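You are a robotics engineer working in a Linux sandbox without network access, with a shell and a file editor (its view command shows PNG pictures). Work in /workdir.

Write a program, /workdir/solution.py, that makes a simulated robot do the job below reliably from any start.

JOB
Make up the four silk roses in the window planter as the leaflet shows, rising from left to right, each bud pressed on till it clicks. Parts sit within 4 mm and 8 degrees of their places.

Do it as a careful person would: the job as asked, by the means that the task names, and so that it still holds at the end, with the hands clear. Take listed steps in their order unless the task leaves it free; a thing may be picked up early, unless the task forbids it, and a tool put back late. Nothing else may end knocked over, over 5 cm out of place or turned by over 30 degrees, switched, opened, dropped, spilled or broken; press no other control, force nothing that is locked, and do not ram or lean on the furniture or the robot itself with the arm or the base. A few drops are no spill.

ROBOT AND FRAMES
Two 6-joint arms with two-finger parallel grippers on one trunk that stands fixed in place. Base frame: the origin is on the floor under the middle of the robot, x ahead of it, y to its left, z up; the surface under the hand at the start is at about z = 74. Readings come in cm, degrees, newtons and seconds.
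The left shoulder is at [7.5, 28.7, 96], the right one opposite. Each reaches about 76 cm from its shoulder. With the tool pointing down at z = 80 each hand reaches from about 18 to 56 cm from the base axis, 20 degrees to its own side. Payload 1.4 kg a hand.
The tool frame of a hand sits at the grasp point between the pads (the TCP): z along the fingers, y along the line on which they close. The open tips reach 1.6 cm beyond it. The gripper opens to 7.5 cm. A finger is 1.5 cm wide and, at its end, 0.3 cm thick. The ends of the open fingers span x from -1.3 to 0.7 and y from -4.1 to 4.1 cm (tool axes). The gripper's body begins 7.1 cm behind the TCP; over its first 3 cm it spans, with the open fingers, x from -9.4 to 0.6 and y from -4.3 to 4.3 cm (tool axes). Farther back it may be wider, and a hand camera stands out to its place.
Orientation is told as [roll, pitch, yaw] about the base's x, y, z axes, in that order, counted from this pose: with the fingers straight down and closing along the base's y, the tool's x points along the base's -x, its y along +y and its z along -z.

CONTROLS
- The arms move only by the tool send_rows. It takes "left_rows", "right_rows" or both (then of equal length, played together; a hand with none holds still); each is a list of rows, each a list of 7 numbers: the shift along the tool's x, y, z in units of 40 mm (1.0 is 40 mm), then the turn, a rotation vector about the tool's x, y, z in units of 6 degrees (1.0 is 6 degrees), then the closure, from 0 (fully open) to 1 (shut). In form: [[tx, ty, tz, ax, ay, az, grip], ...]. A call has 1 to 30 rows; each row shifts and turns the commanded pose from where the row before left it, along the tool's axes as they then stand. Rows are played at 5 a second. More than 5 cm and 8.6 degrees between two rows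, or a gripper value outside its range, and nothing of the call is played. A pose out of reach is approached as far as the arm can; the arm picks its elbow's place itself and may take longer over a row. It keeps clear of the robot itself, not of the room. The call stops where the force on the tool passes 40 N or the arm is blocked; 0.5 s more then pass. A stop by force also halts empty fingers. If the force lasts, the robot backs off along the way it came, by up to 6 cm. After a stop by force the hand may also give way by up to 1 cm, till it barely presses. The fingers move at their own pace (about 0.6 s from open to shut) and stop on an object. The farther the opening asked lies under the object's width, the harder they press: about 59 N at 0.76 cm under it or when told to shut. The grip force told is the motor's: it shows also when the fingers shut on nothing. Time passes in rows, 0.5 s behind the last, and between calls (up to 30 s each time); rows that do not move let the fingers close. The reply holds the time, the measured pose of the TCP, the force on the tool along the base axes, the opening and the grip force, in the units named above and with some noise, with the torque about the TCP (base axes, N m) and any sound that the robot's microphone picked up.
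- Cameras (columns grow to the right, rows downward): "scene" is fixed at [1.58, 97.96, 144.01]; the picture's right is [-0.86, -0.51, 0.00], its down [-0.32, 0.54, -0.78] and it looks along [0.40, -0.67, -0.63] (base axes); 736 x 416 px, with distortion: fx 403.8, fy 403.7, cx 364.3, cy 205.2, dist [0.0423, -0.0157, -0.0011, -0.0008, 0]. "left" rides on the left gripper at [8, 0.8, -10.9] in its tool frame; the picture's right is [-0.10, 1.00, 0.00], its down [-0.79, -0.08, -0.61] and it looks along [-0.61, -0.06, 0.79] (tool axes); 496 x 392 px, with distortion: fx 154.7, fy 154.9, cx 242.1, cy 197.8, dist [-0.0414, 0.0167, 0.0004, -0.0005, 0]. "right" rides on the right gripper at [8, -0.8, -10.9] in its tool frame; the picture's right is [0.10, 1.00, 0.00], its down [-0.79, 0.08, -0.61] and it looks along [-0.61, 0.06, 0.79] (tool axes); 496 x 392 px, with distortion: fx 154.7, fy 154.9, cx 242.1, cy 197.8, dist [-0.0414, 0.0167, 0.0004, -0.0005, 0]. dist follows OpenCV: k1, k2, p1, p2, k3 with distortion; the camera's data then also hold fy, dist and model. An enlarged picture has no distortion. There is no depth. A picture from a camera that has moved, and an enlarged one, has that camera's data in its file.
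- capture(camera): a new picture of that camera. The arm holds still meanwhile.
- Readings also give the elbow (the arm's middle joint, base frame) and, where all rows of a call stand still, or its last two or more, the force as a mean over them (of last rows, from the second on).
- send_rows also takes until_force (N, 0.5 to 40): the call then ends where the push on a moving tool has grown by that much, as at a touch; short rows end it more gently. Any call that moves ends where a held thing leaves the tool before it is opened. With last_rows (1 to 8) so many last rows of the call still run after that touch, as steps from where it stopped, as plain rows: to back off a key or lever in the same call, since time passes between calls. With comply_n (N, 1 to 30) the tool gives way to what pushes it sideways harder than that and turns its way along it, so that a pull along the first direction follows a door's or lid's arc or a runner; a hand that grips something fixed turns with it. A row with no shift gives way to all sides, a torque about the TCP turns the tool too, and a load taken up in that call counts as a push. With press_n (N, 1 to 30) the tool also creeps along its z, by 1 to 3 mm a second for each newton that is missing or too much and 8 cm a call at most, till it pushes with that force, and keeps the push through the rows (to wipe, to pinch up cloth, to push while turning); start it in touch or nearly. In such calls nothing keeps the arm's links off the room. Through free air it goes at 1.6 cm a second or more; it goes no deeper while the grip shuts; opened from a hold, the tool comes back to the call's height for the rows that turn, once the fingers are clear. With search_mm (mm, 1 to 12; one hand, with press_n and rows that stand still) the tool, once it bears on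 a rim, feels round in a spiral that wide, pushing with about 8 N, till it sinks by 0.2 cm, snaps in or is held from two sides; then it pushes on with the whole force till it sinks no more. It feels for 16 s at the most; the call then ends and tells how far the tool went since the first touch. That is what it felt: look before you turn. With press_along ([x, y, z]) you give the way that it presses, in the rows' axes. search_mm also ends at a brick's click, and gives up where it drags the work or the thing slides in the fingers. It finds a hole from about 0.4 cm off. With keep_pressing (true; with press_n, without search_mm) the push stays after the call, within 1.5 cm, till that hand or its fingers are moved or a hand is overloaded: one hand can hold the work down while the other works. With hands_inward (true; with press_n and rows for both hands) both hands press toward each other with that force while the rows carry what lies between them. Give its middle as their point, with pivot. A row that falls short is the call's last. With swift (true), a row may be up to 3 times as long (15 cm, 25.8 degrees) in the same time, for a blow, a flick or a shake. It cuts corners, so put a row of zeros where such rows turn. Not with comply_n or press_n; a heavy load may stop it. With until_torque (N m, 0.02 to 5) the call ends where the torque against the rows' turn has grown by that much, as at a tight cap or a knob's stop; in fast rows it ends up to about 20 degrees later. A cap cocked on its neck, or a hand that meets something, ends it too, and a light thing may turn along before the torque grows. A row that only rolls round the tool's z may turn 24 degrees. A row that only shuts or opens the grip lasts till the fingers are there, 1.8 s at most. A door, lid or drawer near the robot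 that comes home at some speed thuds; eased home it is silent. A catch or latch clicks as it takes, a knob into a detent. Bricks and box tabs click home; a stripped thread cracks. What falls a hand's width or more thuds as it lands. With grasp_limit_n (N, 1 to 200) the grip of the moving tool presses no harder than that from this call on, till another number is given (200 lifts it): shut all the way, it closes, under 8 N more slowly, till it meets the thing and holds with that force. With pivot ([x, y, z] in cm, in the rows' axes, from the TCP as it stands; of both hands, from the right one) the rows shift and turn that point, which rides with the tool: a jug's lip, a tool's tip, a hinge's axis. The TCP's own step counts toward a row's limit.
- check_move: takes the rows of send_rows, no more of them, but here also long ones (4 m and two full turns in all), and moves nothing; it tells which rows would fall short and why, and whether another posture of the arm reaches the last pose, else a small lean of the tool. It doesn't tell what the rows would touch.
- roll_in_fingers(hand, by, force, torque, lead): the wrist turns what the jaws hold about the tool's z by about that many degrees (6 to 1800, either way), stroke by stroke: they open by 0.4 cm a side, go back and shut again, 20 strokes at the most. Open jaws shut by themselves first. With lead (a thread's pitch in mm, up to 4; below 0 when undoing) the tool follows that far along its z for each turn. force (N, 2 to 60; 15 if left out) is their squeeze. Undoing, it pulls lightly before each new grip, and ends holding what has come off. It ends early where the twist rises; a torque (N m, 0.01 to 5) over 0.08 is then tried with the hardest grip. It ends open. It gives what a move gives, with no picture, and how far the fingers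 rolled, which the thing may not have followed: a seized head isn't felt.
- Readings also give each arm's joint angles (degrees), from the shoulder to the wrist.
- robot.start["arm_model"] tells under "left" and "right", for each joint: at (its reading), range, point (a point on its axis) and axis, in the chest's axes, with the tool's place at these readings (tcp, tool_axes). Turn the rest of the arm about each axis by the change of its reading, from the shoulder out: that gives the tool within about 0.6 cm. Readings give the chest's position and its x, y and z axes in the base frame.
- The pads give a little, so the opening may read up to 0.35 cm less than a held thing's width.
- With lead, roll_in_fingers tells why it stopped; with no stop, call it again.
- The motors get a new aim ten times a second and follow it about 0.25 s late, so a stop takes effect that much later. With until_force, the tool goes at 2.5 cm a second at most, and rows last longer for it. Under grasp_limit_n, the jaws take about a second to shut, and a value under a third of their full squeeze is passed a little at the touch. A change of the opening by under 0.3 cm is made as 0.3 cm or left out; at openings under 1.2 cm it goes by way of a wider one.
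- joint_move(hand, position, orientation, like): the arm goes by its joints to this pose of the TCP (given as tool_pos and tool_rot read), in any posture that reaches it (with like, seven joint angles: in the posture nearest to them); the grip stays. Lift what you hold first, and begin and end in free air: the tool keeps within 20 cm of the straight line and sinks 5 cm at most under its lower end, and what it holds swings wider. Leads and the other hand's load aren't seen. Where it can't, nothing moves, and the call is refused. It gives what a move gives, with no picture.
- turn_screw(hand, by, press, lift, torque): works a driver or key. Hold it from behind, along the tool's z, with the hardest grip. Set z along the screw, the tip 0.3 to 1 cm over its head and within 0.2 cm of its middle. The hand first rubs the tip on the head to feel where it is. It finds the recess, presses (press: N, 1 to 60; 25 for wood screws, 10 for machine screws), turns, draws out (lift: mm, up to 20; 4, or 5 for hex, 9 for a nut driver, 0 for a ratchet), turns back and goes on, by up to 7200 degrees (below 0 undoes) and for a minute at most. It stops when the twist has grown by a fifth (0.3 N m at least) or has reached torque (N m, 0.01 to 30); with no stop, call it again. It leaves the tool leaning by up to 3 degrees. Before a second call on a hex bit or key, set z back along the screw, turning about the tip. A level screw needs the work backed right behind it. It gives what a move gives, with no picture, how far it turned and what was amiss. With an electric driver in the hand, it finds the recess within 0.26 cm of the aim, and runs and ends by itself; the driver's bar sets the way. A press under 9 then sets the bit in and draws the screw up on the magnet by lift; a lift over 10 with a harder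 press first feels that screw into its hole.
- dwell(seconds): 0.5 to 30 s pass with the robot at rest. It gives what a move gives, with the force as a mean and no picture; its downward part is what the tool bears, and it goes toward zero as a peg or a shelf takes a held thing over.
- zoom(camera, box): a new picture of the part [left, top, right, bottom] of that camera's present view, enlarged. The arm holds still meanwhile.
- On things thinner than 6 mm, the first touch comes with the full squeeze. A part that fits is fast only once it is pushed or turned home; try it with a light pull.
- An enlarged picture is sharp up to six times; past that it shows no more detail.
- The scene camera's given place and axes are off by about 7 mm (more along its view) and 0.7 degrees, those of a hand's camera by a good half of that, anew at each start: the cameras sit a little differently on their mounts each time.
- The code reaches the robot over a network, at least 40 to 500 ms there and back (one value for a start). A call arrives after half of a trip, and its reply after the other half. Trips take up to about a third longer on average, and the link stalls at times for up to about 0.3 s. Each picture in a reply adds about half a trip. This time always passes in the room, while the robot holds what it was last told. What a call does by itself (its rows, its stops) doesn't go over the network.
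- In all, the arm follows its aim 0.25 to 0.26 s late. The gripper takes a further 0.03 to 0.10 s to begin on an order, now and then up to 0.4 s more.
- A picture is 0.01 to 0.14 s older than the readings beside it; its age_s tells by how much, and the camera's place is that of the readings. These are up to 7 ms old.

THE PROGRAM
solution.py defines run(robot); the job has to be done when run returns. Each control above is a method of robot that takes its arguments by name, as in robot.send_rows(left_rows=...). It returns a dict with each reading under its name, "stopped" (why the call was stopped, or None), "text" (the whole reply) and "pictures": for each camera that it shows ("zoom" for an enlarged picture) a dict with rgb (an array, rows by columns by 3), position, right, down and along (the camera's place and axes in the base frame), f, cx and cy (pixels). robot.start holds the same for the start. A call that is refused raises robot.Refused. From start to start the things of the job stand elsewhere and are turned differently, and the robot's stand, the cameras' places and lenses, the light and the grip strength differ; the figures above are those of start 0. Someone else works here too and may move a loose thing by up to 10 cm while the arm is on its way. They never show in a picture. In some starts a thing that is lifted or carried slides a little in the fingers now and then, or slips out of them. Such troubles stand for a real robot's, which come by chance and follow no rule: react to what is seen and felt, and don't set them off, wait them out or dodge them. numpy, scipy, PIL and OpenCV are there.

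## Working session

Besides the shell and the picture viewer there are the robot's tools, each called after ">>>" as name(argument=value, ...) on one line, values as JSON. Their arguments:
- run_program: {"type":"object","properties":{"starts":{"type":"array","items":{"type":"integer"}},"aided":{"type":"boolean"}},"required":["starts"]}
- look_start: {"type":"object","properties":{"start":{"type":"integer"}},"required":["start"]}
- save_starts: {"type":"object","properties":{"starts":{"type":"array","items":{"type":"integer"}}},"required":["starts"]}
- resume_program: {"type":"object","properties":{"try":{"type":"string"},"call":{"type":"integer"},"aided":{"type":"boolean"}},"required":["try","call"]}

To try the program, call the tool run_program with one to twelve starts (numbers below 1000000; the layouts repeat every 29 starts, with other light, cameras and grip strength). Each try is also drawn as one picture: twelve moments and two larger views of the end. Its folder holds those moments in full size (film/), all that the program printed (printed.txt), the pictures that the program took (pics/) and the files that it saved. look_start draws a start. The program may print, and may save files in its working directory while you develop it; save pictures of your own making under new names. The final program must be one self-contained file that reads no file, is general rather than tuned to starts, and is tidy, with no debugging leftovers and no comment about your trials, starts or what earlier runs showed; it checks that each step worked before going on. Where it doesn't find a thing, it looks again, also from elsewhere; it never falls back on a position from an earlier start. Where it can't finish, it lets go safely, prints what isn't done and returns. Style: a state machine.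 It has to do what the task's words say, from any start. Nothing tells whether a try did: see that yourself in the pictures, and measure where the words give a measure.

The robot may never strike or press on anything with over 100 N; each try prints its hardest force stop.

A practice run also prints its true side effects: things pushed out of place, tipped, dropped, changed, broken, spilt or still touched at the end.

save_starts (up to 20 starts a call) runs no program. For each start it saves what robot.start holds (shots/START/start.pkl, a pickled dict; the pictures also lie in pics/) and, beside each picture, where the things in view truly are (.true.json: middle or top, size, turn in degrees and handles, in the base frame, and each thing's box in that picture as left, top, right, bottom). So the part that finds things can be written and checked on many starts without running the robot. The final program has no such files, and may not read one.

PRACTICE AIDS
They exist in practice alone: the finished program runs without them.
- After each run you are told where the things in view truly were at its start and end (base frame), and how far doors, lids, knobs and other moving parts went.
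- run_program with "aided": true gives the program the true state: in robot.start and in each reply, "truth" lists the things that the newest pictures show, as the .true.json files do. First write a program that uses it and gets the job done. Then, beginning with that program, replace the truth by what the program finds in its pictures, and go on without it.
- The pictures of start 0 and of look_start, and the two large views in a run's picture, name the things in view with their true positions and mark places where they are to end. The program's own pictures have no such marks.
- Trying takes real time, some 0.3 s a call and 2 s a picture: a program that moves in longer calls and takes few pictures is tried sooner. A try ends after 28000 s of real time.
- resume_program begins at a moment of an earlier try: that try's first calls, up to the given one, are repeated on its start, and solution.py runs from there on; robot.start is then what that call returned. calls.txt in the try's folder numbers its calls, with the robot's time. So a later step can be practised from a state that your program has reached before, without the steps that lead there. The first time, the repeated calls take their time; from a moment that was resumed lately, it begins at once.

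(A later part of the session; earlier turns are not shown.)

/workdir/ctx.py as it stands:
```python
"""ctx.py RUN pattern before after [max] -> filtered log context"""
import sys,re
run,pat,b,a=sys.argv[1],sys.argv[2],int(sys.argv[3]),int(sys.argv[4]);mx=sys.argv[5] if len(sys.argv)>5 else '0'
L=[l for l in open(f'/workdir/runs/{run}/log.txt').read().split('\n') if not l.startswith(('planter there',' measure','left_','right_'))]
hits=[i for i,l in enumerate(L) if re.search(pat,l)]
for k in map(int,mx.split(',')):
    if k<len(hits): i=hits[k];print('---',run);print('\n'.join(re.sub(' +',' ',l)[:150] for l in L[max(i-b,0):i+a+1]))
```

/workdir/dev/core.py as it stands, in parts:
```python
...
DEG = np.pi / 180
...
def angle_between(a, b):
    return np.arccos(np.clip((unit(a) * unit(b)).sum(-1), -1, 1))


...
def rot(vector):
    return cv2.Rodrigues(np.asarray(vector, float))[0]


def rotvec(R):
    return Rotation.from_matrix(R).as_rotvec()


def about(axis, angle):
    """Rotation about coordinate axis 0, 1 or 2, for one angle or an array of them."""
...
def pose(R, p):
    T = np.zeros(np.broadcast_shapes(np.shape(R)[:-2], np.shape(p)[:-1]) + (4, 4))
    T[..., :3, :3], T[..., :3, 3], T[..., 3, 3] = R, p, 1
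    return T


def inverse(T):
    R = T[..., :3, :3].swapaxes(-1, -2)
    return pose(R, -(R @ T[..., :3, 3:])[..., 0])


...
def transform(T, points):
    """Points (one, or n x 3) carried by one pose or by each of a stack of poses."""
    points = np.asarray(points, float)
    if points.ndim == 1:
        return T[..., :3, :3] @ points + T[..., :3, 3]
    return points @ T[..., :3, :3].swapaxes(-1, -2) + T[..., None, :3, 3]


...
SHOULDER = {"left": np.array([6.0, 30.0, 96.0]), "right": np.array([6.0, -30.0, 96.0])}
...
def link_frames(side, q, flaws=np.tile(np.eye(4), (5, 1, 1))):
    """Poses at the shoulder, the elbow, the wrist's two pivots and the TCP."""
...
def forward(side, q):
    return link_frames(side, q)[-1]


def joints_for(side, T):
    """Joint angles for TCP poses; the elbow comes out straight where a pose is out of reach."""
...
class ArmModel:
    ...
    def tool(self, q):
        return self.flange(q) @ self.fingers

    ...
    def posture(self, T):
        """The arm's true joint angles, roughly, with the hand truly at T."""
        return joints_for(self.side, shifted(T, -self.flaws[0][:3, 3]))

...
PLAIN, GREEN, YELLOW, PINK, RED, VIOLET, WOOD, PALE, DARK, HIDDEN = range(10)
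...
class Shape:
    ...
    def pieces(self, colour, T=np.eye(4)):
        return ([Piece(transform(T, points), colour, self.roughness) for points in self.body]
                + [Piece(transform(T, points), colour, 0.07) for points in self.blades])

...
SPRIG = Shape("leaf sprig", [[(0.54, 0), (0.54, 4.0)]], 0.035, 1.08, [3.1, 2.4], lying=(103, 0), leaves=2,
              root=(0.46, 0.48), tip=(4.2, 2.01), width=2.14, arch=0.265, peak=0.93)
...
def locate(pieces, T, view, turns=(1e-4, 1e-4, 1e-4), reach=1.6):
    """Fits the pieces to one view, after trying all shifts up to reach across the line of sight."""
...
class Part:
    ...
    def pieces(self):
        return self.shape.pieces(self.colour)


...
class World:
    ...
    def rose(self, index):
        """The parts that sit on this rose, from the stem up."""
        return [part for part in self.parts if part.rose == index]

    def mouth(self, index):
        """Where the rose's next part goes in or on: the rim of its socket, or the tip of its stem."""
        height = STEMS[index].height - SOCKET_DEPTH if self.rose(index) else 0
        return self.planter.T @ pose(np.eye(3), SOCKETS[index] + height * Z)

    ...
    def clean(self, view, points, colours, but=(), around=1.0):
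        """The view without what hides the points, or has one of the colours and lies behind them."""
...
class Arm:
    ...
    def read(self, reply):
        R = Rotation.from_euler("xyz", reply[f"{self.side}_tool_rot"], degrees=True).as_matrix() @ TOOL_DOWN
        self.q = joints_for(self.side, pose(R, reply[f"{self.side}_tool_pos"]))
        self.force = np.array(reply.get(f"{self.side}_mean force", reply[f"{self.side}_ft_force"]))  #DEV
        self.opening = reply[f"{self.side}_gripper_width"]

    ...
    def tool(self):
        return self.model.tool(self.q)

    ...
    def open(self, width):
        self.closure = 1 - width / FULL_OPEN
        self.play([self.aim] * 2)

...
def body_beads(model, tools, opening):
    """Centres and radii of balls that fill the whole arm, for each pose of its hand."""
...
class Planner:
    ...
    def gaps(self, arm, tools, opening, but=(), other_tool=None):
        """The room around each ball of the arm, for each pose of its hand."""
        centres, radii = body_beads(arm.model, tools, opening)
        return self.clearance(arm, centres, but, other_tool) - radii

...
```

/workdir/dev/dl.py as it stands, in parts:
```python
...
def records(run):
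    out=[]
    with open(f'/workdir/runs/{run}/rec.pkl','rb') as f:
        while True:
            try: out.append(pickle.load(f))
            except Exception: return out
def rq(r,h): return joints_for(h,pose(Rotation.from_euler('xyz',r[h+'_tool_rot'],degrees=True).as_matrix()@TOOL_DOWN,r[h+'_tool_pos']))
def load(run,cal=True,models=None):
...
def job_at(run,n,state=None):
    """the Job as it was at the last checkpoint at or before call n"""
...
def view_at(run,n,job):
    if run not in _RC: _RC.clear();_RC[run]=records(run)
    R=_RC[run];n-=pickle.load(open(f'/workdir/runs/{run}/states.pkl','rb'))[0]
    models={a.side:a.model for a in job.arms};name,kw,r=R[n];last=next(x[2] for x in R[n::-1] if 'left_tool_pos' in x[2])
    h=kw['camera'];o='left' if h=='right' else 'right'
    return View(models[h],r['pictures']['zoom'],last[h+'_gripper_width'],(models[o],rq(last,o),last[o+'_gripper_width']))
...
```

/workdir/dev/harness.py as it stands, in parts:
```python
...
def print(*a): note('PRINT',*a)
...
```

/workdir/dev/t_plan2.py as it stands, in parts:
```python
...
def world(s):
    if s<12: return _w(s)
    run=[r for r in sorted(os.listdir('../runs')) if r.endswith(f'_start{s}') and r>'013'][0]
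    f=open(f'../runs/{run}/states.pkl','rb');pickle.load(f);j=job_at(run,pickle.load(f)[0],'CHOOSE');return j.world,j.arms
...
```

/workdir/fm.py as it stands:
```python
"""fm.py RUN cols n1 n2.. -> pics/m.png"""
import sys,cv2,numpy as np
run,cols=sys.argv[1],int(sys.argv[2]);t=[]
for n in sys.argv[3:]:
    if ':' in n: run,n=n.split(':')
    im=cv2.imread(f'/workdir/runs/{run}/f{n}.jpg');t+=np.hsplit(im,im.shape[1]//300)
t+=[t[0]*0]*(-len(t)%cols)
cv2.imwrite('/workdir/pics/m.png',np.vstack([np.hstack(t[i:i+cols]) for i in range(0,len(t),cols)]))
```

```bash
cd /workdir && python - <<'E'
import sys;sys.path.insert(0,'dev')
from dl import *
for s in (0,1,4,6):
    run=f'014_start{s}'
    R=records(run);T={h:forward(h,rq(R[0][2],h)) for h in SHOULDER}
    for n,(name,kw,r) in enumerate(R):
        if name=='send_rows' and r.get('heard')=='snap':
            job=job_at(run,n,'PRESS');a=job.arm;h=a.side
            k=max(int(l.split()[3]) for l in open(f'runs/{run}/log.txt') if l.startswith('== PRESS') and int(l.split()[3])<=n)
            T=forward(h,a.aim)
            for m in range(k+1,n+1):
                for row in np.array(R[m][1][h+'_rows']): T=T@pose(rot(row[3:6]*6*DEG),row[:3]*4)
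            q=rq(r,h);print(s,n,h,(joints_for(h,T)-q)/DEG,(T-forward(h,q))[:3,3],r[h+'_ft_force'],'lean',round(angle_between(a.tool[:3,2],-Z)/DEG),'moved',(q-a.q)/DEG)
E
```

```text
0 664 left [ 0.04  4.62  4.3  11.01 -0.55  0.08] [-7.47  0.25 -6.6 ] [-1.3, -0.2, 16.6] lean 40 moved [-0.04  0.16  0.65  0.35 -0.51 -0.01]
0 730 left [ 0.01  4.77  3.89  5.53 -3.28 -0.11] [-4.47  1.55 -5.4 ] [-2.2, 0.9, 16.1] lean 32 moved [-0.01  0.16  0.51  0.98 -0.44  0.01]
0 762 left [-0.09  5.21  4.    8.21  0.03 -0.08] [-5.09  2.2  -6.35] [-2.3, 0.8, 15.6] lean 32 moved [0.07 0.02 0.76 0.59 0.41 0.02]
0 834 left [-0.02  4.82  4.11  7.02 -1.43  0.04] [-5.98 -0.74 -5.59] [0.0, -0.6, 14.5] lean 30 moved [ 0.03  0.1   0.36  0.93  0.02 -0.09]
1 714 left [0.08 4.4  3.49 6.5  2.99 0.2 ] [-5.27 -1.07 -5.12] [-0.1, 0.2, 15.9] lean 35 moved [-0.06  0.44  0.6   1.6   0.8   0.06]
1 891 left [-0.07  4.38  4.19  7.15  1.17  0.07] [-5.35  1.16 -5.55] [-1.8, 0.1, 16.4] lean 31 moved [ 0.06  0.42  0.06  1.22  0.32 -0.07]
1 925 left [ 0.06  5.68  4.85  9.08 -0.74 -0.02] [-5.77  2.84 -6.85] [-0.6, 0.4, 18.1] lean 31 moved [-0.09  0.35  0.32  1.42  0.32 -0.22]
1 1005 left [ -0.     5.13   3.65   6.45 -13.86   0.58] [-4.53  1.48 -7.9 ] [-0.4, 0.2, 18.8] lean 69 moved [ 0.01  0.17  0.53  0.31 -1.32 -0.62]
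4 625 left [ 0.01  5.24  3.85  7.59 -0.57  0.05] [-5.95 -0.34 -6.56] [0.3, 1.4, 17.4] lean 29 moved [-0.02  0.18  1.06 -0.19 -0.9   0.05]
4 657 left [-0.01  5.4   3.82  8.22 -1.42  0.03] [-5.84  0.95 -6.91] [0.5, 0.7, 17.0] lean 31 moved [-0.02  0.04  1.23 -0.21 -0.07 -0.11]
4 797 left [0.12 5.79 4.01 8.36 0.24 0.03] [-4.71  2.48 -7.85] [0.7, -1.1, 17.2] lean 31 moved [-0.2   0.22  1.13 -0.24  0.96 -0.16]
4 830 left [ 0.05  5.5   4.04  7.04 -2.02 -0.12] [-4.88  1.85 -7.13] [-1.0, 0.5, 17.5] lean 31 moved [-0.11  0.14  0.98  0.38 -0.26  0.04]
6 706 left [ 0.04  5.11  3.83  6.33 -2.5  -0.04] [-5.63 -0.5  -5.44] [-1.7, 0.0, 17.2] lean 30 moved [-0.05 -0.04  0.82  0.53  0.3   0.  ]
6 759 left [ 0.16  5.59  4.15  5.55  4.77 -0.22] [-5.28 -0.4  -5.69] [1.3, -0.4, 20.1] lean 35 moved [-0.17  0.17  1.16  0.66  1.96  0.04]
6 811 left [ 0.15  4.41  4.72 11.63 -6.68  0.29] [-6.74  1.54 -7.76] [-0.6, 0.1, 16.5] lean 59 moved [-0.17  0.21  0.55  0.28 -0.48 -0.4 ]
6 847 left [ 0.01  4.75  4.54  6.77 -1.57  0.08] [-4.77  2.26 -5.74] [-1.1, 0.7, 16.0] lean 30 moved [-0.03  0.31  0.31  0.42 -0.47 -0.21]
```

```bash
cd /workdir && cat > dev/t_yaw.py <<'E'
from dl import *
for run in sys.argv[1:]:
    L=open(f'/workdir/runs/{run}/log.txt').read().split('\n');out={}
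    for i,l in enumerate(L):
        if l.startswith(('== CHECK','== AIM')):
            n=int(l.split()[3]);job=job_at(run,n,l.split()[1]);w=job.world;R=w.rose(job.rose)
            if job.part.shape is SPRIG and 'CHECK' in l: sp=job.part
            elif len(R)>1: sp=R[1]
            else: continue
            try: views=[view_at(run,k,job) for k in (n+1,n+2)]
            except KeyError: continue
            seats=job.planner.seats(sp,job.rose);T=seats[0]
            V=[w.clean(v,transform(T,SPRIG.skin),[GREEN],[sp,R[0]]) for v in views]
            fits=[max((locate(SPRIG.pieces(GREEN),T@pose(about(2,a*DEG),np.zeros(3)),v,(0.01,0.01,0.15),0.8) for a in (-15,0,15)),key=lambda f:f.merit) for v in V]
            out.setdefault(job.rose,[]).append(f"{job.part.shape.name.split()[-1][:3]}{l[3]}:"+'/'.join(f'{rotvec(f.T[:3,:3]@T[:3,:3].T)[2]/DEG:.0f}' if f.found[0]>8 else '-' for f in fits))
    print(run,'planter',np.arctan2(w.planter.T[1,0],w.planter.T[0,0])/DEG)
    for k in sorted(out): print(' ',k,*out[k])
E
cd dev && python t_yaw.py 014_start0 014_start1 014_start6
```

```text
014_start0 planter -91.3603248126114
  0 sprC:-/-1 calA:-/- calC:-/1 rinA:-/- rinC:0/- budA:-/- budC:-/-
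  1 sprC:-1/- calA:-1/- calC:-1/-0 rinA:-/- rinC:-1/- budA:-/- budC:-/-
  2 sprC:0/1 calA:-0/- calC:0/0 rinA:-/- rinC:0/- budA:-/- budA:-/- budA:-/- budC:-/-
  3 sprC:1/- calA:-/- calC:-0/-0 rinA:-/- rinC:-/-0 budA:-/- budC:-1/-
014_start1 planter -94.40191227113556
  0 sprC:-/- calA:-/- calA:-/-1 calC:-/-1 rinA:-/- rinC:-/-1 budA:-/- budA:-/- budC:-/-
  1 sprC:-/-1 calA:-/- calC:-0/- rinA:-/- rinC:1/- budA:-/- budA:-/- budA:-/- budA:-/- budA:-/- budA:-/- budC:-/-
  2 sprC:-3/- calA:-3/- calC:-3/-3 rinA:-/- rinC:-3/- budA:-/- budC:-/-
  3 sprC:-0/0 calA:-0/- calC:0/-0 rinA:-/- rinC:-/1 budA:1/- budC:0/-
014_start6 planter -98.16355067262772
  0 sprC:-/-0 calA:-/- calC:-/-0 rinA:-/- rinC:-/-0 budA:-/- budC:-/1
  1 sprC:-0/- calA:-/- calC:-/- rinA:-/- rinC:-/- budA:-/- budA:-/- budC:-/-
  2 sprC:-1/-0 calA:-/- calA:-0/- calC:-0/- rinA:-/- rinC:-/- budA:-/- budC:-/-
  3 sprC:-0/-1 calA:-/- calC:0/0 rinA:-/- rinC:-/- budA:-/- budC:-0/-
```

```bash
cd /workdir && python ctx.py 014_start1 "sprig is no longer" 5 12 0,1,2 | grep -vE "^(poise|== (REC|CHO))" ; python ctx.py 014_start6 "missed the calyx|is no longer" 7 8 0,1,2,3 | grep -vE "^(poise|== (REC|CHO)|viewp)"
```

```text
--- 014_start1
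confirm <0.98 22.8/22.8 d0.15 #113> [0.03 0.25 0.05]
confirm <0.97 22.3/22.8 21.6/22.0 d0.12 #114> [-0.02 -0.06 0.06]
at grasp [-0.01 0.06 0.06]
confirm <0.69 22.1/22.1 5.4/17.3 d0.12 #115> [ 0.09 -0.03 -0.06]
PRINT pick: the leaf sprig is no longer where it was
== SEARCH call 236 t 475 cpu 40 done 4
viewpoint left 7.04 [-12.92 11.6 17.72]
viewpoint left 7.24 [ -4.58 -20.22 19.17]
viewpoint left 7.67 [-17.64 -6.13 21.04]
viewpoint left 8.06 [-6.37 18.95 14.36]
found leaf sprig [55.35 34.57 75.85] 0.00 <0.97 18.1/18.4 16.3/17.0 22.2/22.8 14.8/15.1 d0.03 #118>
choose leaf sprig [24.46 53.31 76.01] tilt 0.00 left 0.37
== PICK call 244 t 492 cpu 42 done 4
confirm <0.00 0.0/16.4 d0.30 #120> [0. 0. 0.]
PRINT pick: the leaf sprig is no longer where it was
--- 014_start1
found leaf sprig [55.35 34.57 75.85] 0.00 <0.97 18.1/18.4 16.3/17.0 22.2/22.8 14.8/15.1 d0.03 #118>
choose leaf sprig [24.46 53.31 76.01] tilt 0.00 left 0.37
== PICK call 244 t 492 cpu 42 done 4
confirm <0.00 0.0/16.4 d0.30 #120> [0. 0. 0.]
PRINT pick: the leaf sprig is no longer where it was
== SEARCH call 252 t 504 cpu 42 done 4
viewpoint left 7.01 [-17.84 2.12 16.74]
viewpoint left 7.04 [16.73 -9.13 15.82]
viewpoint left 7.13 [ -7.24 -18.36 16.69]
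viewpoint left 7.27 [-9.57 15.74 16.69]
found leaf sprig [32.57 54.56 75.11] 103.48 <0.85 20.1/22.9 17.8/18.7 14.7/20.7 17.1/18.9 d0.02 #123>
choose leaf sprig [36.03 71.2 75.94] tilt 0.00 left 0.39
== PICK call 261 t 530 cpu 43 done 4
confirm <0.98 23.7/23.7 d0.15 #125> [ 0.05 -0.1 0.04]
--- 014_start1
confirm <0.97 25.2/25.4 d0.15 #167> [-0.02 0.17 -0.04]
confirm <0.98 25.3/25.5 25.0/25.2 d0.13 #168> [ 0.01 0. -0.05]
at grasp [ 0. -0.06 -0.01]
confirm <0.62 24.8/25.1 5.7/23.6 d0.14 #169> [ 0.01 -0.01 -0.01]
PRINT pick: the leaf sprig is no longer where it was
== SEARCH call 334 t 679 cpu 51 done 6
viewpoint left 7.04 [-11.39 -13.5 17.69]
viewpoint left 7.03 [ 13.81 -13.15 15.4 ]
viewpoint left 7.07 [-10.05 14.31 18.15]
viewpoint left 7.86 [-22.89 -0.14 19.28]
found leaf sprig [32.06 54.3 75.32] 71.30 <0.75 15.5/24.7 15.9/19.4 14.9/21.4 24.2/27.4 d0.03 #172>
choose leaf sprig [32.06 54.3 75.32] tilt 71.30 left 4.83
== PICK call 343 t 701 cpu 57 done 6
confirm <0.88 23.0/25.5 d0.15 #174> [-0.03 0.1 -0.04]
--- 014_start6
confirm <0.92 4.2/4.3 4.6/4.7 d0.18 #209> [ 0.08 -0.14 -0.19]
at grasp [-0. 0.09 -0.26]
confirm <0.87 4.6/4.6 6.7/7.8 d0.09 #210> [-0.09 0.3 0.22]
nudged [-0.07 0.08 -0.29]
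nudged [ 0.31 -0.12 0.49]
gripped 1.69 [-0.39 0.22 -0.38]
PRINT pick: the fingers have missed the calyx
== SEARCH call 371 t 737 cpu 49 done 9
found calyx [55.66 22.29 74.65] 0.00 <0.85 10.6/12.3 11.3/12.7 11.5/12.7 10.1/13.2 d0.03 #213>
--- 014_start6
confirm <0.93 10.8/11.1 10.1/10.9 d0.12 #263> [-0.06 0.07 0.13]
at grasp [-0.1 0. -0.06]
confirm <0.92 10.7/10.9 9.8/10.7 d0.09 #264> [ 0.14 -0.26 -0.2 ]
nudged [-0.27 -0.1 -0.42]
nudged [0.09 0.1 0.2 ]
gripped 0.00 [-0.35 0.38 -0.57]
PRINT pick: the fingers have missed the calyx
== SEARCH call 461 t 911 cpu 55 done 11
found calyx [62.11 30.98 74.86] 50.20 <0.77 10.4/12.3 11.4/14.0 9.6/12.9 9.7/13.9 d0.04 #267>
--- 014_start6
choose calyx [62.11 30.98 74.86] tilt 50.20 left 11.64
== PICK call 469 t 933 cpu 58 done 11
confirm <0.91 13.2/14.0 d0.17 #269> [ 0.03 -0.02 -0.01]
confirm <0.89 12.2/13.4 13.0/14.5 d0.14 #270> [ 0.11 -0.09 -0.2 ]
at grasp [-1.7 -0.13 0.05]
confirm <0.59 13.7/14.5 1.9/11.3 d0.12 #271> [0.03 0.06 0.01]
PRINT pick: the calyx is no longer where it was
== SEARCH call 480 t 953 cpu 58 done 11
closer 1 [61.6 31.05 81. ]
--- 014_start6
 see <0.55 6.2/10.8 d0.13 #293> [ 0.04 0.25 -0.05]
 see <0.74 8.5/11.0 d0.14 #294> [-0.08 0.06 0.17]
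sits [-0.03 0.03 0.08] [ 0.04 -0.52 -1.72]
choose yellow petal ring [ 57.89 -20.24 75.14] tilt 0.00 right 4.57
== PICK call 527 t 1057 cpu 66 done 12
confirm <0.00 0.0/15.0 d0.30 #297> [0. 0. 0.]
PRINT pick: the yellow petal ring is no longer where it was
== SEARCH call 533 t 1064 cpu 66 done 12
found yellow petal ring [ 55.03 -26.01 75.1 ] 0.00 <0.85 12.8/16.9 15.2/16.4 14.6/15.8 13.3/16.3 d0.05 #300>
```

```bash
cd /workdir && python fm.py 014_start1 4 115 169 014_start6:210 264 271 209
```

```text
(no output)
```

View /workdir/pics/m.png

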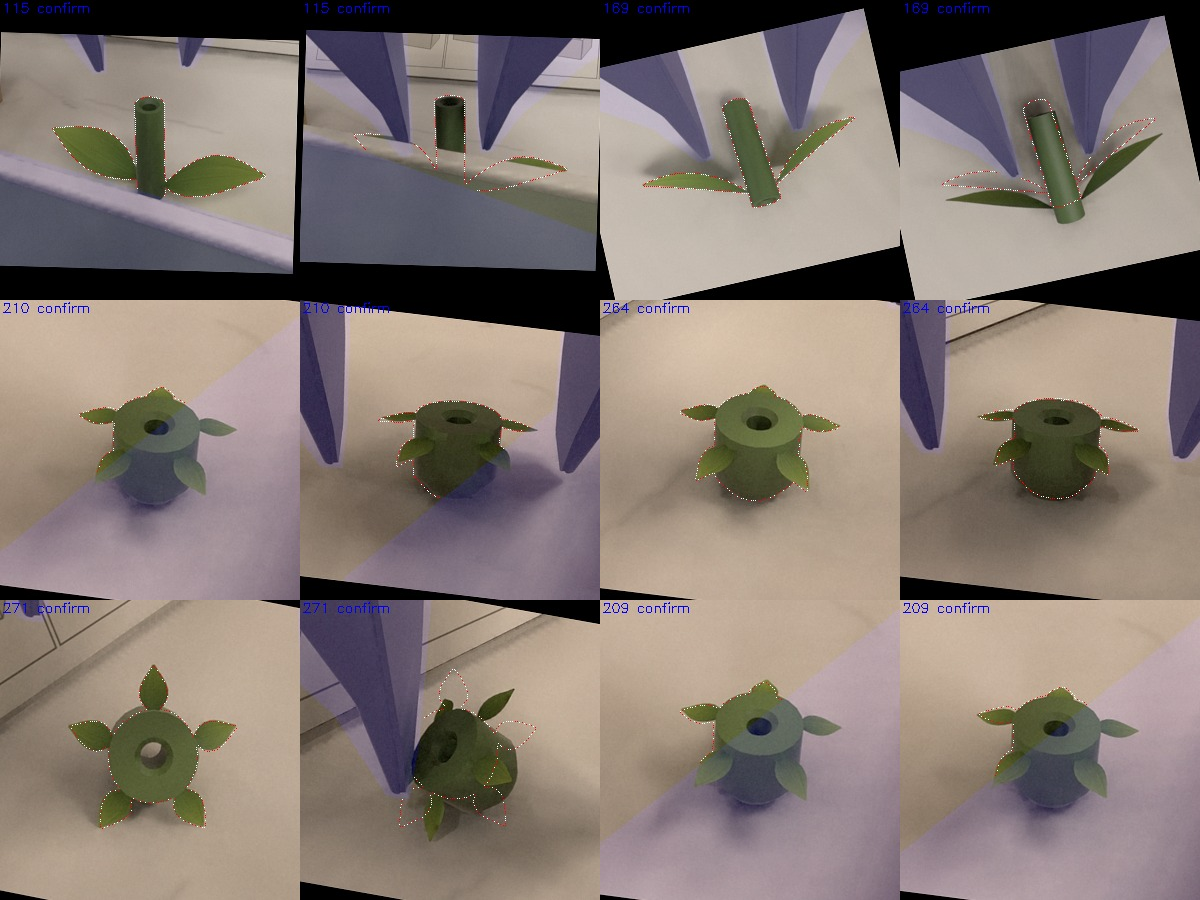

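```bash
cd /workdir && cat > dev/calls.py <<'E'
from dl import *
run=sys.argv[1];R=records(run);n0=pickle.load(open(f'/workdir/runs/{run}/states.pkl','rb'))[0]
for n in range(int(sys.argv[2]),int(sys.argv[3])+1):
    name,kw,r=R[n-n0]
    if name=='send_rows':
        h='left' if 'left_rows' in kw else 'right'
        print(n,h,len(kw[h+'_rows']),r['time'],r[h+'_tool_pos'],(rq(r,h)/DEG).round(1),r[h+'_ft_force'],r[h+'_gripper_width'],r.get('heard') or '',[l[:110] for l in r['text'].splitlines() if not l.startswith(('left_','right_','time','chest'))])
E
cd dev; python calls.py 014_start6 469 480; cd ..; python ctx.py 014_start0 "down to the yellow bud" 13 0 0,1 | grep -v "^==";  python ctx.py 014_start0 "yellow bud is no longer" 10 40 0 | grep -vE "^(poise|viewp| see)"
```

```text
470 left 7 937.5 [61.75, 30.95, 82.1] [ 1.  67.6 35.6 60.8 11.9 52.2] [-10.0, -0.3, 1.1] 4.81  ["left joints allow a turn about the tool's z of: [60.0, -10.0]"]
473 left 20 943.0 [61.8, 30.91, 79.9] [ 1.8 75.3 25.  66.6 14.9 55.2] [-7.1, 0.5, 0.6] 4.8  ["left joints allow a turn about the tool's z of: [60.0, 0.0]"]
475 left 30 949.9 [60.79, 30.99, 77.11] [ 2.1 74.4 33.  61.9 15.9 56.6] [3.0, 0.4, -0.5] 4.8  ["left joints allow a turn about the tool's z of: [60.0, -10.0]"]
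476 left 6 951.8 [60.37, 30.85, 76.09] [ 2.3 75.4 33.2 62.1 17.2 58.6] [-4.9, -0.8, 1.4] 4.8  ["left joints allow a turn about the tool's z of: [50.0, -10.0]"]
478 left 2 953.1 [60.37, 30.85, 76.11] [ 2.3 75.4 33.2 62.1 17.2 58.6] [-2.4, -0.8, 0.4] 4.8  ["left joints allow a turn about the tool's z of: [50.0, -10.0]"]
--- 014_start0
 see <0.96 14.1/14.2 d0.13 #362> [-0.16 0.08 -0.09]
 see <0.95 13.3/13.6 d0.14 #363> [ 0.11 0.07 -0.03]
sits [-0.01 -0.01 0.05] [-0.07 -0.3 -0.39]
choose yellow bud [ 24.61 -12.33 76.3 ] tilt 148.17 right 16.18
confirm <0.94 10.4/10.5 d0.16 #366> [-0.42 0.36 0.01]
poise [-0. -0. 0.06]
confirm <0.76 10.5/10.8 5.8/10.0 d0.13 #367> [-0.01 0.03 -0.19]
at grasp [ 0. -0.03 0.36]
confirm <0.70 10.3/10.7 4.9/10.4 d0.13 #368> [0.06 0.03 0.01]
nudged [ 0.44 -0.38 0.59]
nudged [ 0.43 -0.26 0.59]
PRINT pick: the hand doesn't get down to the yellow bud
--- 014_start0
nudged [ 0.43 -0.26 0.59]
PRINT pick: the hand doesn't get down to the yellow bud
choose yellow bud [ 24.24 -11.91 76.13] tilt 119.93 right 16.25
confirm <0.79 9.2/11.1 d0.17 #372> [ 0.13 0.04 -0.03]
poise [ 0.01 0.08 -0.03]
confirm <0.66 9.3/11.7 6.0/10.9 d0.13 #373> [-0.11 0.05 -0.11]
at grasp [-0.07 0.03 0.06]
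confirm <0.62 8.5/11.5 5.2/10.3 d0.14 #374> [0.12 0.01 0.05]
nudged [-0.96 1.13 -0.08]
nudged [-1.48 2.09 0.06]
PRINT pick: the hand doesn't get down to the yellow bud
--- 014_start0
== CHOOSE call 608 t 1266 cpu 91 done 16
choose yellow bud [ 24.38 -11.81 76.04] tilt 89.39 right 13.81
== PICK call 608 t 1266 cpu 94 done 16
STOP time: 1271.8
PRINT pick: the right arm was stopped: out of reach
== RECOVER call 609 t 1272 cpu 94 done 16
== CHOOSE call 614 t 1276 cpu 95 done 16
choose yellow bud [ 24.38 -11.81 76.04] tilt 89.39 left 15.50
== PICK call 614 t 1276 cpu 98 done 16
confirm <0.38 3.9/9.8 d0.17 #380> [ 0.14 0.34 -0.03]
PRINT pick: the yellow bud is no longer where it was
== RECOVER call 620 t 1298 cpu 99 done 16
== SEARCH call 625 t 1302 cpu 99 done 16
found yellow bud [ 23.99 -11.44 76.12] 178.84 <0.84 12.5/12.8 6.8/12.6 11.8/12.1 10.9/12.1 d0.03 #383>
== CHOOSE call 634 t 1324 cpu 100 done 16
choose pink bud [ 30.58 -23.3 75.89] tilt 0.00 left 3.39
== PICK call 634 t 1324 cpu 100 done 16
confirm <0.93 11.7/12.1 d0.13 #385> [0.34 0.17 0.02]
confirm <0.95 11.6/12.1 11.8/12.1 d0.10 #386> [-0. 0.01 0.04]
at grasp [-0.05 0.09 -0.21]
confirm <0.92 11.5/12.1 11.3/12.1 d0.08 #387> [-0. -0.13 -0.08]
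nudged [-0.04 0.04 -0.04]
gripped 2.98 [-0.03 -0.05 -0.01]
hold [-0.2 -1.84 0.61] at [0.03 0.01 1.25] 2.98
== CARRY call 649 t 1358 cpu 100 done 16
carry True [47.27 29.13 89.63] [0. 0. 1.] [ -0.89 6.55 113.81 21.09 2.08 5.33]
== AIM call 653 t 1375 cpu 101 done 16
hold [0.23 0.87 0.93] at [0. 0.01 1.25] 2.98
 pair <0.90 5.4/5.5 d0.11 #394> <0.86 17.6/19.9 d0.12 #395> [ 0. -0. 0.] [-0.11 0.12 -0.16] sight [ 13.35 -2.63 -12.44]
 pair <0.89 3.9/3.9 d0.15 #396> <0.81 15.9/19.1 d0.14 #397> [-0.26 0.24 0.01] [-0.39 0.19 -0.18] sight [ 22.63 26.11 -19.48]
 offset [ 0.01 0.1 -0.29] res 0.01
aim off [-0.08 0.2 -0.2 ] 0.96
== THREAD call 658 t 1386 cpu 101 done 16
thread -0.70 [ 0.07 -0.03 0.08] [ 0.6 -0.6 1. ]
thread -1.30 [ 0.26 -0.04 0.27] [0.5 0.1 2.6]
== PRESS call 660 t 1390 cpu 101 done 16
```

```bash
cd /workdir && python ctx.py 014_start3 "place for the calyx doesn't show" 8 75 0 | grep -vE "^(poise|thread|== (REC|THR|REL))"; python ctx.py 014_start8 "pick: the calyx doesn't show in the hand" 12 200 0 | grep -vE "^(poise|thread|== (REC|THR|REL|CHO)|viewp)"
```

```text
--- 014_start3
 offset [-0.19 -0.06 -0.23] res 0.02
aim off [-0.18 -0.04 -0.18] 6.42
 see <0.77 1.7/1.7 d0.15 #244> [ 0.03 -0. -0. ]
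 see <0.63 4.6/6.9 d0.15 #245> [-0.06 0.05 0.37]
hold [0.48 3.09 2.87] at [0.74 0.22 1.44] 3.22
 pair <0.76 1.6/1.6 d0.15 #247> <0.00 0.0/0.0 d0.15 #248> [-0.01 -0. 0.01] [0. 0. 0.] sight [ -1.41 -0.56 -22.53]
PRINT aim: the place for the calyx doesn't show
== CARRY call 410 t 807 cpu 59 done 10
carry True [41.43 15.87 89.4 ] [ 0. -0. 1.] [-39.73 18.2 103.22 52.67 -19.65 88.01]
viewpoint right 8.31 [ 7.23 -42.13 13.78]
== AIM call 415 t 826 cpu 60 done 10
 see <0.75 1.5/1.5 d0.15 #252> [ 0.01 -0.01 -0.01]
 see <0.15 0.2/0.8 d0.15 #253> [-0.19 0.07 0.32]
PRINT aim: the calyx doesn't show in the hand
== CARRY call 422 t 829 cpu 60 done 10
carry True [41.43 15.87 89.4 ] [ 0. -0. 1.] [-39.73 18.2 103.22 52.67 -19.65 88.01]
viewpoint right 8.23 [ 12.1 -28.75 9.41]
== AIM call 426 t 838 cpu 62 done 10
 see <0.77 1.7/1.7 d0.15 #257> [-0.04 -0.02 0.01]
 see <0.60 2.4/3.5 d0.15 #258> [-0.05 0.06 0.29]
hold [-2.1 -1.16 -0.14] at [0.69 0.2 1.43] 3.20
 pair <0.78 1.8/1.8 d0.14 #260> <0.55 0.6/0.6 d0.15 #261> [-0. -0. -0.01] [-0.13 0.04 0.02] sight [ -1.68 -1.62 -22.59]
 pair <0.56 2.3/3.5 d0.15 #262> <0.93 10.8/11.2 d0.15 #263> [-0.04 0.06 0.29] [-0.2 -0.04 0.12] sight [-11.99 28.83 -15.66]
 offset [-0.19 -0.02 -0.22] res 0.02
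aim off [-0.11 0.05 -0.14] 2.15
== CHECK call 438 t 860 cpu 62 done 10
 pair <0.00 0.0/0.0 d0.15 #264> <0.77 1.7/1.7 d0.15 #265> [0. 0. 0.] [-0.1 -0.02 0.02] sight [ -1.82 -1.02 -22.52]
 see <0.00 0.0/0.0 d0.15 #266> [0. 0. 0.]
sits None None
PRINT check: the calyx doesn't show on its seat
== CHECK call 441 t 861 cpu 62 done 10
viewpoint right 9.02 [ 9.32 -34.12 11.91]
 pair <0.00 0.0/0.0 d0.15 #267> <0.76 1.6/1.6 d0.15 #268> [0. 0. 0.] [-0.08 -0.01 0.02] sight [ -1.82 -1.03 -22.55]
 see <0.00 0.0/0.0 d0.15 #269> [0. 0. 0.]
sits None None
PRINT check: the calyx doesn't show on its seat
== CHECK call 445 t 864 cpu 62 done 10
viewpoint right 10.91 [-22.29 -31.95 9.57]
 pair <0.00 0.0/0.0 d0.15 #270> <0.76 1.6/1.6 d0.15 #271> [0. 0. 0.] [-0.08 0.02 0.01] sight [ -1.81 -1.05 -22.55]
 see <0.00 0.0/0.0 d0.15 #272> [0. 0. 0.]
sits None None
PRINT check: the calyx doesn't show on its seat
== CHECK call 449 t 870 cpu 63 done 10
viewpoint right 12.05 [ 6.87 -36.1 11.34]
 pair <0.00 0.0/0.0 d0.15 #273> <0.75 1.5/1.5 d0.15 #274> [0. 0. 0.] [-0.07 0.01 0.01] sight [ -1.81 -1.05 -22.6 ]
 see <0.00 0.0/0.0 d0.15 #275> [0. 0. 0.]
sits None None
PRINT check: the calyx doesn't show on its seat
== SEARCH call 455 t 876 cpu 63 done 10
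viewpoint left 9.32 [-13.66 -4.02 22.77]
viewpoint left 9.40 [11.52 10.35 19.24]
viewpoint left 10.25 [-14.71 14.25 23.08]
viewpoint left 10.54 [ 8.7 -8.77 24.27]
closer 1 [62.65 14.25 81. ]
viewpoint left 7.56 [-10.12 7.83 15.84]
viewpoint left 7.75 [-12.4 -9.28 14.33]
viewpoint left 8.95 [-4.59 13.07 14.27]
viewpoint left 9.21 [-14.65 1.58 12.97]
closer 1 [63. 13.55 81. ]
viewpoint left 7.55 [-12.48 5.83 14.41]
viewpoint left 7.83 [-10.15 -7.59 15.77]
viewpoint left 9.09 [-7.99 13.44 16.65]
viewpoint left 9.54 [-14.6 -8.94 12.42]
== CHOOSE call 560 t 1070 cpu 71 done 10
choose calyx [18.15 -0.62 74.74] tilt 0.00 left 12.97
--- 014_start8
choose calyx [20.7 38.05 76.12] tilt 0.35 left 7.42
== PICK call 429 t 821 cpu 55 done 11
confirm <0.91 12.9/13.7 d0.15 #258> [-0.03 0.21 -0.03]
confirm <0.91 12.6/13.6 12.7/13.8 d0.14 #259> [ 0.05 -0. -0.02]
at grasp [-0.18 -0.05 -0.06]
confirm <0.90 13.0/13.8 12.0/13.4 d0.13 #260> [0.05 0. 0.01]
gripped 3.07 [ 0.28 -0.44 0.26]
 see <0.28 3.5/11.8 d0.14 #261> [-0.62 -0.06 -0.18]
PRINT pick: the calyx doesn't show in the hand
== CARRY call 443 t 843 cpu 56 done 11
carry True [40.68 13.05 91.41] [ 0. -0. 1.] [-42.64 18.17 99.22 57.43 -20.85 94.82]
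== AIM call 448 t 866 cpu 57 done 11
 see <0.77 3.9/4.6 d0.14 #265> [ 0. 0.43 -0.08]
 see <0.03 0.2/5.2 d0.15 #266> [ 0.47 -0.27 -1.15]
PRINT aim: the calyx doesn't show in the hand
== CARRY call 455 t 869 cpu 57 done 11
carry True [40.68 13.05 91.41] [ 0. -0. 1.] [-42.64 18.17 99.22 57.43 -20.85 94.82]
== AIM call 459 t 878 cpu 58 done 11
 see <0.79 4.3/4.9 d0.14 #270> [-0.06 0.41 -0.06]
 see <0.17 0.2/0.5 d0.15 #271> [-0.23 -0. 0.3 ]
PRINT aim: the calyx doesn't show in the hand
== CARRY call 466 t 882 cpu 59 done 11
carry False [49.43 6. 74. ] [0. 0. 1.] [-18.31 59.91 70.77 43.58 20.28 -91.25]
== SET_DOWN call 469 t 898 cpu 60 done 11
down -0.30 0.13 [-1.3 0.1 2. ]
down -0.60 0.41 [-1. 0.1 3.2]
down -0.90 0.70 [-0.2 0.4 2.6]
confirm <0.93 13.2/13.7 d0.15 #274> [ 0.16 -0.27 0.04]
choose calyx [49.59 5.66 74.64] tilt 0.23 left 2.92
== PICK call 478 t 913 cpu 60 done 11
confirm <0.95 11.4/11.4 d0.17 #276> [ 0.04 -0.15 -0.02]
confirm <0.87 10.2/11.3 9.8/11.1 d0.13 #277> [-0.19 0.02 0.25]
at grasp [ 0.01 -0.03 0.05]
confirm <0.93 10.6/11.1 10.5/11.2 d0.10 #278> [ 0.4 0.03 -0.25]
nudged [-0.01 0.03 -0.16]
gripped 3.32 [0.05 0.03 0.13]
STOP time: 929.6
PRINT pick: the left arm was stopped: stopped in row 4 (left hand): the held thing left the tool; the commanded pose is now the measured one
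== SEARCH call 494 t 935 cpu 61 done 11
found calyx [48.09 6.48 74.76] 42.30 <0.72 10.9/11.7 4.6/12.9 8.0/11.7 13.5/14.5 d0.03 #281>
choose calyx [48.09 6.48 74.76] tilt 42.30 left 11.95
== PICK call 503 t 964 cpu 63 done 11
confirm <0.92 13.9/14.6 d0.17 #283> [ 0.17 -0.18 0.09]
confirm <0.69 13.0/14.6 7.0/13.8 d0.16 #284> [ 0.05 0.06 -0.02]
at grasp [ 0.04 -0.36 2.92]
confirm <0.58 13.4/13.9 3.3/14.4 d0.17 #285> [ 0.09 0.16 -0.01]
PRINT pick: the calyx is no longer where it was
== FINISH call 518 t 994 cpu 64 done 11
PRINT Not fitted: calyx, yellow petal ring, pink petal ring, red petal ring, violet petal ring, yellow bud, pink bud, red bud, violet bud.
END done 11 t 1000.90 cpu 63.99
```

```bash
cd /workdir && python fm.py 014_start0 5 366 368 374 380 014_start3:244 257 258 014_start8:260 261 265 266 285 283; cd dev; python calls.py 014_start8 503 514; python calls.py 014_start0 575 608
```

```text
504 right 22 970.9 [25.84, -46.55, 103.75] [-39.9 -19.7 109.9  59.8  -0.2  -0.2] [3.8, -0.6, 2.8] 7.5  ["right joints allow a turn about the tool's z of: [130.0, -120.0]"]
505 left 26 976.9 [47.27, 5.61, 82.99] [-31.5  37.7  90.5  25.6  -6.1 -13.7] [-4.2, 1.3, 0.7] 4.81  ["left joints allow a turn about the tool's z of: [130.0, -100.0]"]
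508 left 15 980.8 [47.3, 5.23, 81.09] [-31.1  40.   91.4  22.3  -3.8 -12.9] [-0.6, 0.0, 2.4] 4.81  ["left joints allow a turn about the tool's z of: [130.0, -100.0]"]
509 left 13 984.0 [47.46, 5.15, 81.19] [-31.2  39.8  91.7  21.5  -4.  -12.8] [2.7, -1.5, 2.3] 4.81  ["left joints allow a turn about the tool's z of: [130.0, -100.0]"]
510 left 13 987.2 [47.34, 5.29, 81.03] [-31.1  40.   91.5  22.   -3.9 -12.8] [-0.6, -0.9, 3.3] 4.81  ["left joints allow a turn about the tool's z of: [130.0, -100.0]"]
512 left 8 989.6 [47.53, 4.91, 80.09] [-32.   42.3  89.7  22.6  -6.3 -14.7] [-3.8, 1.8, 18.0] 4.81  ["left joints allow a turn about the tool's z of: [130.0, -100.0]"]
514 left 2 990.8 [47.54, 4.91, 80.1] [-32.   42.3  89.6  22.6  -6.3 -14.7] [-4.6, 2.4, 18.1] 4.81  ["left joints allow a turn about the tool's z of: [130.0, -100.0]"]
575 right 3 1201.0 [46.54, 12.83, 96.21] [46.4 36.6 73.1 18.6 -0.6 -0.2] [-0.4, 1.1, 0.8] 5.44  ["right joints allow a turn about the tool's z of: [120.0, -120.0]"]
576 right 3 1202.2 [46.57, 12.86, 95.6] [46.4 36.7 74.6 16.7 -0.6 -0.2] [-0.4, -0.5, 2.5] 5.44  ["right joints allow a turn about the tool's z of: [120.0, -120.0]"]
577 right 2 1203.3 [46.57, 12.84, 95.68] [46.4 36.6 74.5 16.9 -0.7 -0.3] [-2.8, -1.6, -0.4] 5.44  ["right joints allow a turn about the tool's z of: [120.0, -120.0]"]
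578 right 2 1204.6 [46.61, 12.89, 95.61] [46.4 36.6 74.9 16.2 -0.6 -0.2] [2.0, 2.2, 1.8] 7.25  ["right joints allow a turn about the tool's z of: [120.0, -120.0]"]
579 right 4 1206.1 [46.61, 12.74, 98.6] [46.3 36.3 68.1 24.  -0.7 -0.3] [-1.0, -1.6, -2.4] 7.25  ["right joints allow a turn about the tool's z of: [120.0, -120.0]"]
582 left 28 1216.9 [18.81, 52.23, 103.78] [ 60.4 -20.2 110.2  59.9   0.5   0.2] [1.7, 0.5, 0.2] 7.5  ["left joints allow a turn about the tool's z of: [120.0, -120.0]"]
583 right 24 1222.5 [24.35, -12.31, 82.2] [ 53.8  24.9 115.9  53.6   2.1 -58.3] [-3.1, -2.0, 0.8] 4.84  ["right joints allow a turn about the tool's z of: [190.0, -60.0]"]
586 right 19 1227.5 [24.04, -11.74, 79.99] [ 50.2  29.6 114.1  53.5  -6.3 -67.1] [-0.5, -1.2, 0.0] 4.84  ["right joints allow a turn about the tool's z of: [190.0, -50.0]"]
588 right 8 1230.1 [24.03, -11.74, 76.53] [ 48.3  35.7 114.2  48.6  -9.6 -69.3] [-1.5, -0.2, 3.5] 4.83  ["right joints allow a turn about the tool's z of: [200.0, -20.0]"]
590 right 16 1234.3 [24.55, -12.08, 76.86] [ 42.4  40.9 106.7  59.8 -17.2 -84.4] [0.0, -1.5, 6.5] 4.83  ["right joints allow a turn about the tool's z of: [210.0, -30.0]"]
591 right 2 1235.4 [24.54, -11.96, 76.86] [ 42.3  41.4 106.1  60.5 -17.7 -84.9] [2.7, 0.1, 9.7] 4.81  ["right joints allow a turn about the tool's z of: [210.0, -30.0]"]
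592 right 2 1236.5 [24.54, -11.97, 76.86] [ 42.2  41.4 106.1  60.5 -17.7 -84.9] [2.5, -0.6, 10.6] 4.81  ["right joints allow a turn about the tool's z of: [210.0, -30.0]"]
593 right 4 1238.0 [24.62, -12.03, 76.94] [ 42.2  41.3 105.9  60.7 -17.4 -84.8] [-1.2, -1.1, 0.4] 4.84  ["right joints allow a turn about the tool's z of: [210.0, -30.0]"]
594 right 8 1240.3 [24.63, -12.07, 84.38] [ 42.1  31.4 102.2  74.1 -17.5 -85.1] [0.4, -1.2, -0.7] 4.84  ["right joints allow a turn about the tool's z of: [210.0, -30.0]"]
597 right 7 1246.8 [24.18, -11.87, 82.26] [ 42.1  16.3 123.6  51.3 -18.9 -98.5] [0.0, 0.1, 2.1] 4.84  ["right joints allow a turn about the tool's z of: [230.0, -10.0]"]
600 right 19 1251.8 [24.2, -11.73, 79.9] [  38.    25.2  119.7   54.4  -24.7 -109.8] [-0.3, -0.6, -0.6] 4.84  ["right joints allow a turn about the tool's z of: [240.0, 0.0]"]
602 right 14 1255.8 [24.04, -11.76, 76.33] [  34.6   37.2  114.8   56.5  -29.4 -117.4] [-3.7, -0.8, 1.5] 4.84  ["right joints allow a turn about the tool's z of: [240.0, 0.0]"]
604 right 19 1260.5 [23.32, -10.71, 76.32] [  35.4   38.7  113.5   57.7  -32.7 -117.5] [0.0, -2.3, 2.0] 4.84  ["right joints allow a turn about the tool's z of: [240.0, 0.0]"]
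605 right 19 1265.0 [22.81, -9.75, 76.47] [  35.9   38.6  113.9   56.9  -35.7 -117.9] [1.1, 1.5, 0.2] 4.84  ["right joints allow a turn about the tool's z of: [240.0, 0.0]"]
606 right 2 1266.1 [22.81, -9.75, 76.47] [  35.9   38.6  113.9   56.9  -35.7 -117.9] [3.0, 0.1, 0.2] 4.84  ["right joints allow a turn about the tool's z of: [240.0, 0.0]"]
```

View /workdir/pics/m.png

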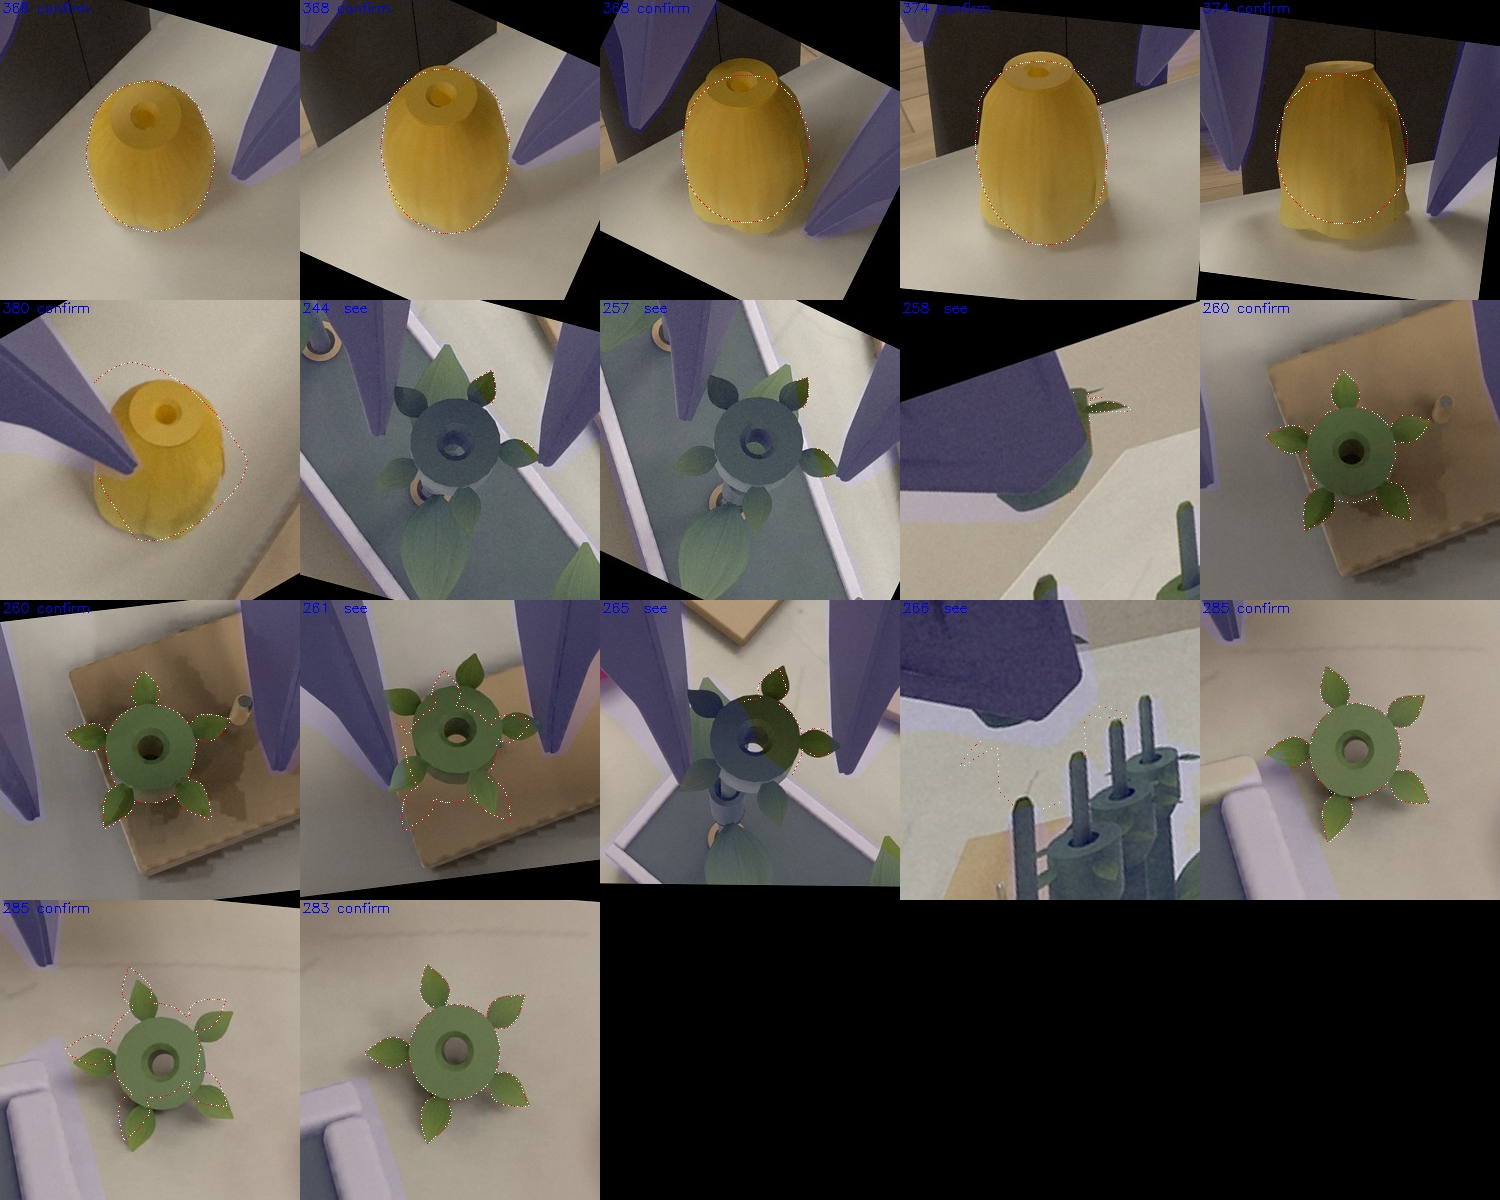

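```bash
cd /workdir/dev && python - <<'E'
from dl import *
run='014_start8';job=job_at(run,503,'PICK');a=job.arm;R=records(run)
tip=job.world.mouth(3)[:3,3];print(tip)
for n in (505,508,510,512):
    q=rq(R[n][2],'left');T=a.model.tool(q)
    g=job.planner.gaps(a,T,4.8);c,r=body_beads(a.model,T,4.8)
    fr=link_frames('left',a.model.posture(T),a.model.flaws)
    print(n,'tip in tool',transform(inverse(T),tip),'in pitch link',transform(inverse(fr[2]),tip),'gap',g.min(),g.argmin(),len(g),transform(inverse(T),c[g.argmin()]), 'cam',transform(inverse(job.world.planter.T),c[58]))
g=job.planner.gaps(a,job.part.T@job.grasp,4.8);print(np.sort(g)[:6],np.argsort(g)[:6])
E
ls ../runs/014_start8/film | tail -20; ls ../pics | head -50
```

```text
[40.68 13.05 94.61]
505 tip in tool [  2.81   4.1  -14.59] in pitch link [8.04 2.44 9.35] gap 0.2505579248396175 58 69 [  8.6   0.  -11.8] cam [14.64 -5.3  15.8 ]
508 tip in tool [  2.38   3.83 -16.54] in pitch link [7.52 2.19 7.5 ] gap -0.8712014759848177 57 69 [  5.5  -0.  -12. ] cam [14.53 -5.05 13.97]
510 tip in tool [  2.35   3.77 -16.61] in pitch link [7.47 2.15 7.44] gap -0.9129087820897608 57 69 [  5.5  -0.  -12. ] cam [14.47 -5.03 13.89]
512 tip in tool [  2.32   4.73 -17.4 ] in pitch link [7.74 2.73 6.48] gap 0.27061563055119 57 69 [  5.5  -0.  -12. ] cam [15.41 -4.96 13.05]
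[0.55 0.6  0.61 0.72 0.73 0.73] [4 5 3 9 1 2]
00_0s.png
01_25s.png
02_70s.png
03_100s.png
04_176s.png
05_223s.png
06_321s.png
07_400s.png
08_557s.png
09_691s.png
10_902s.png
11_1001s.png
leaflet.png
m.png
m2.png
```

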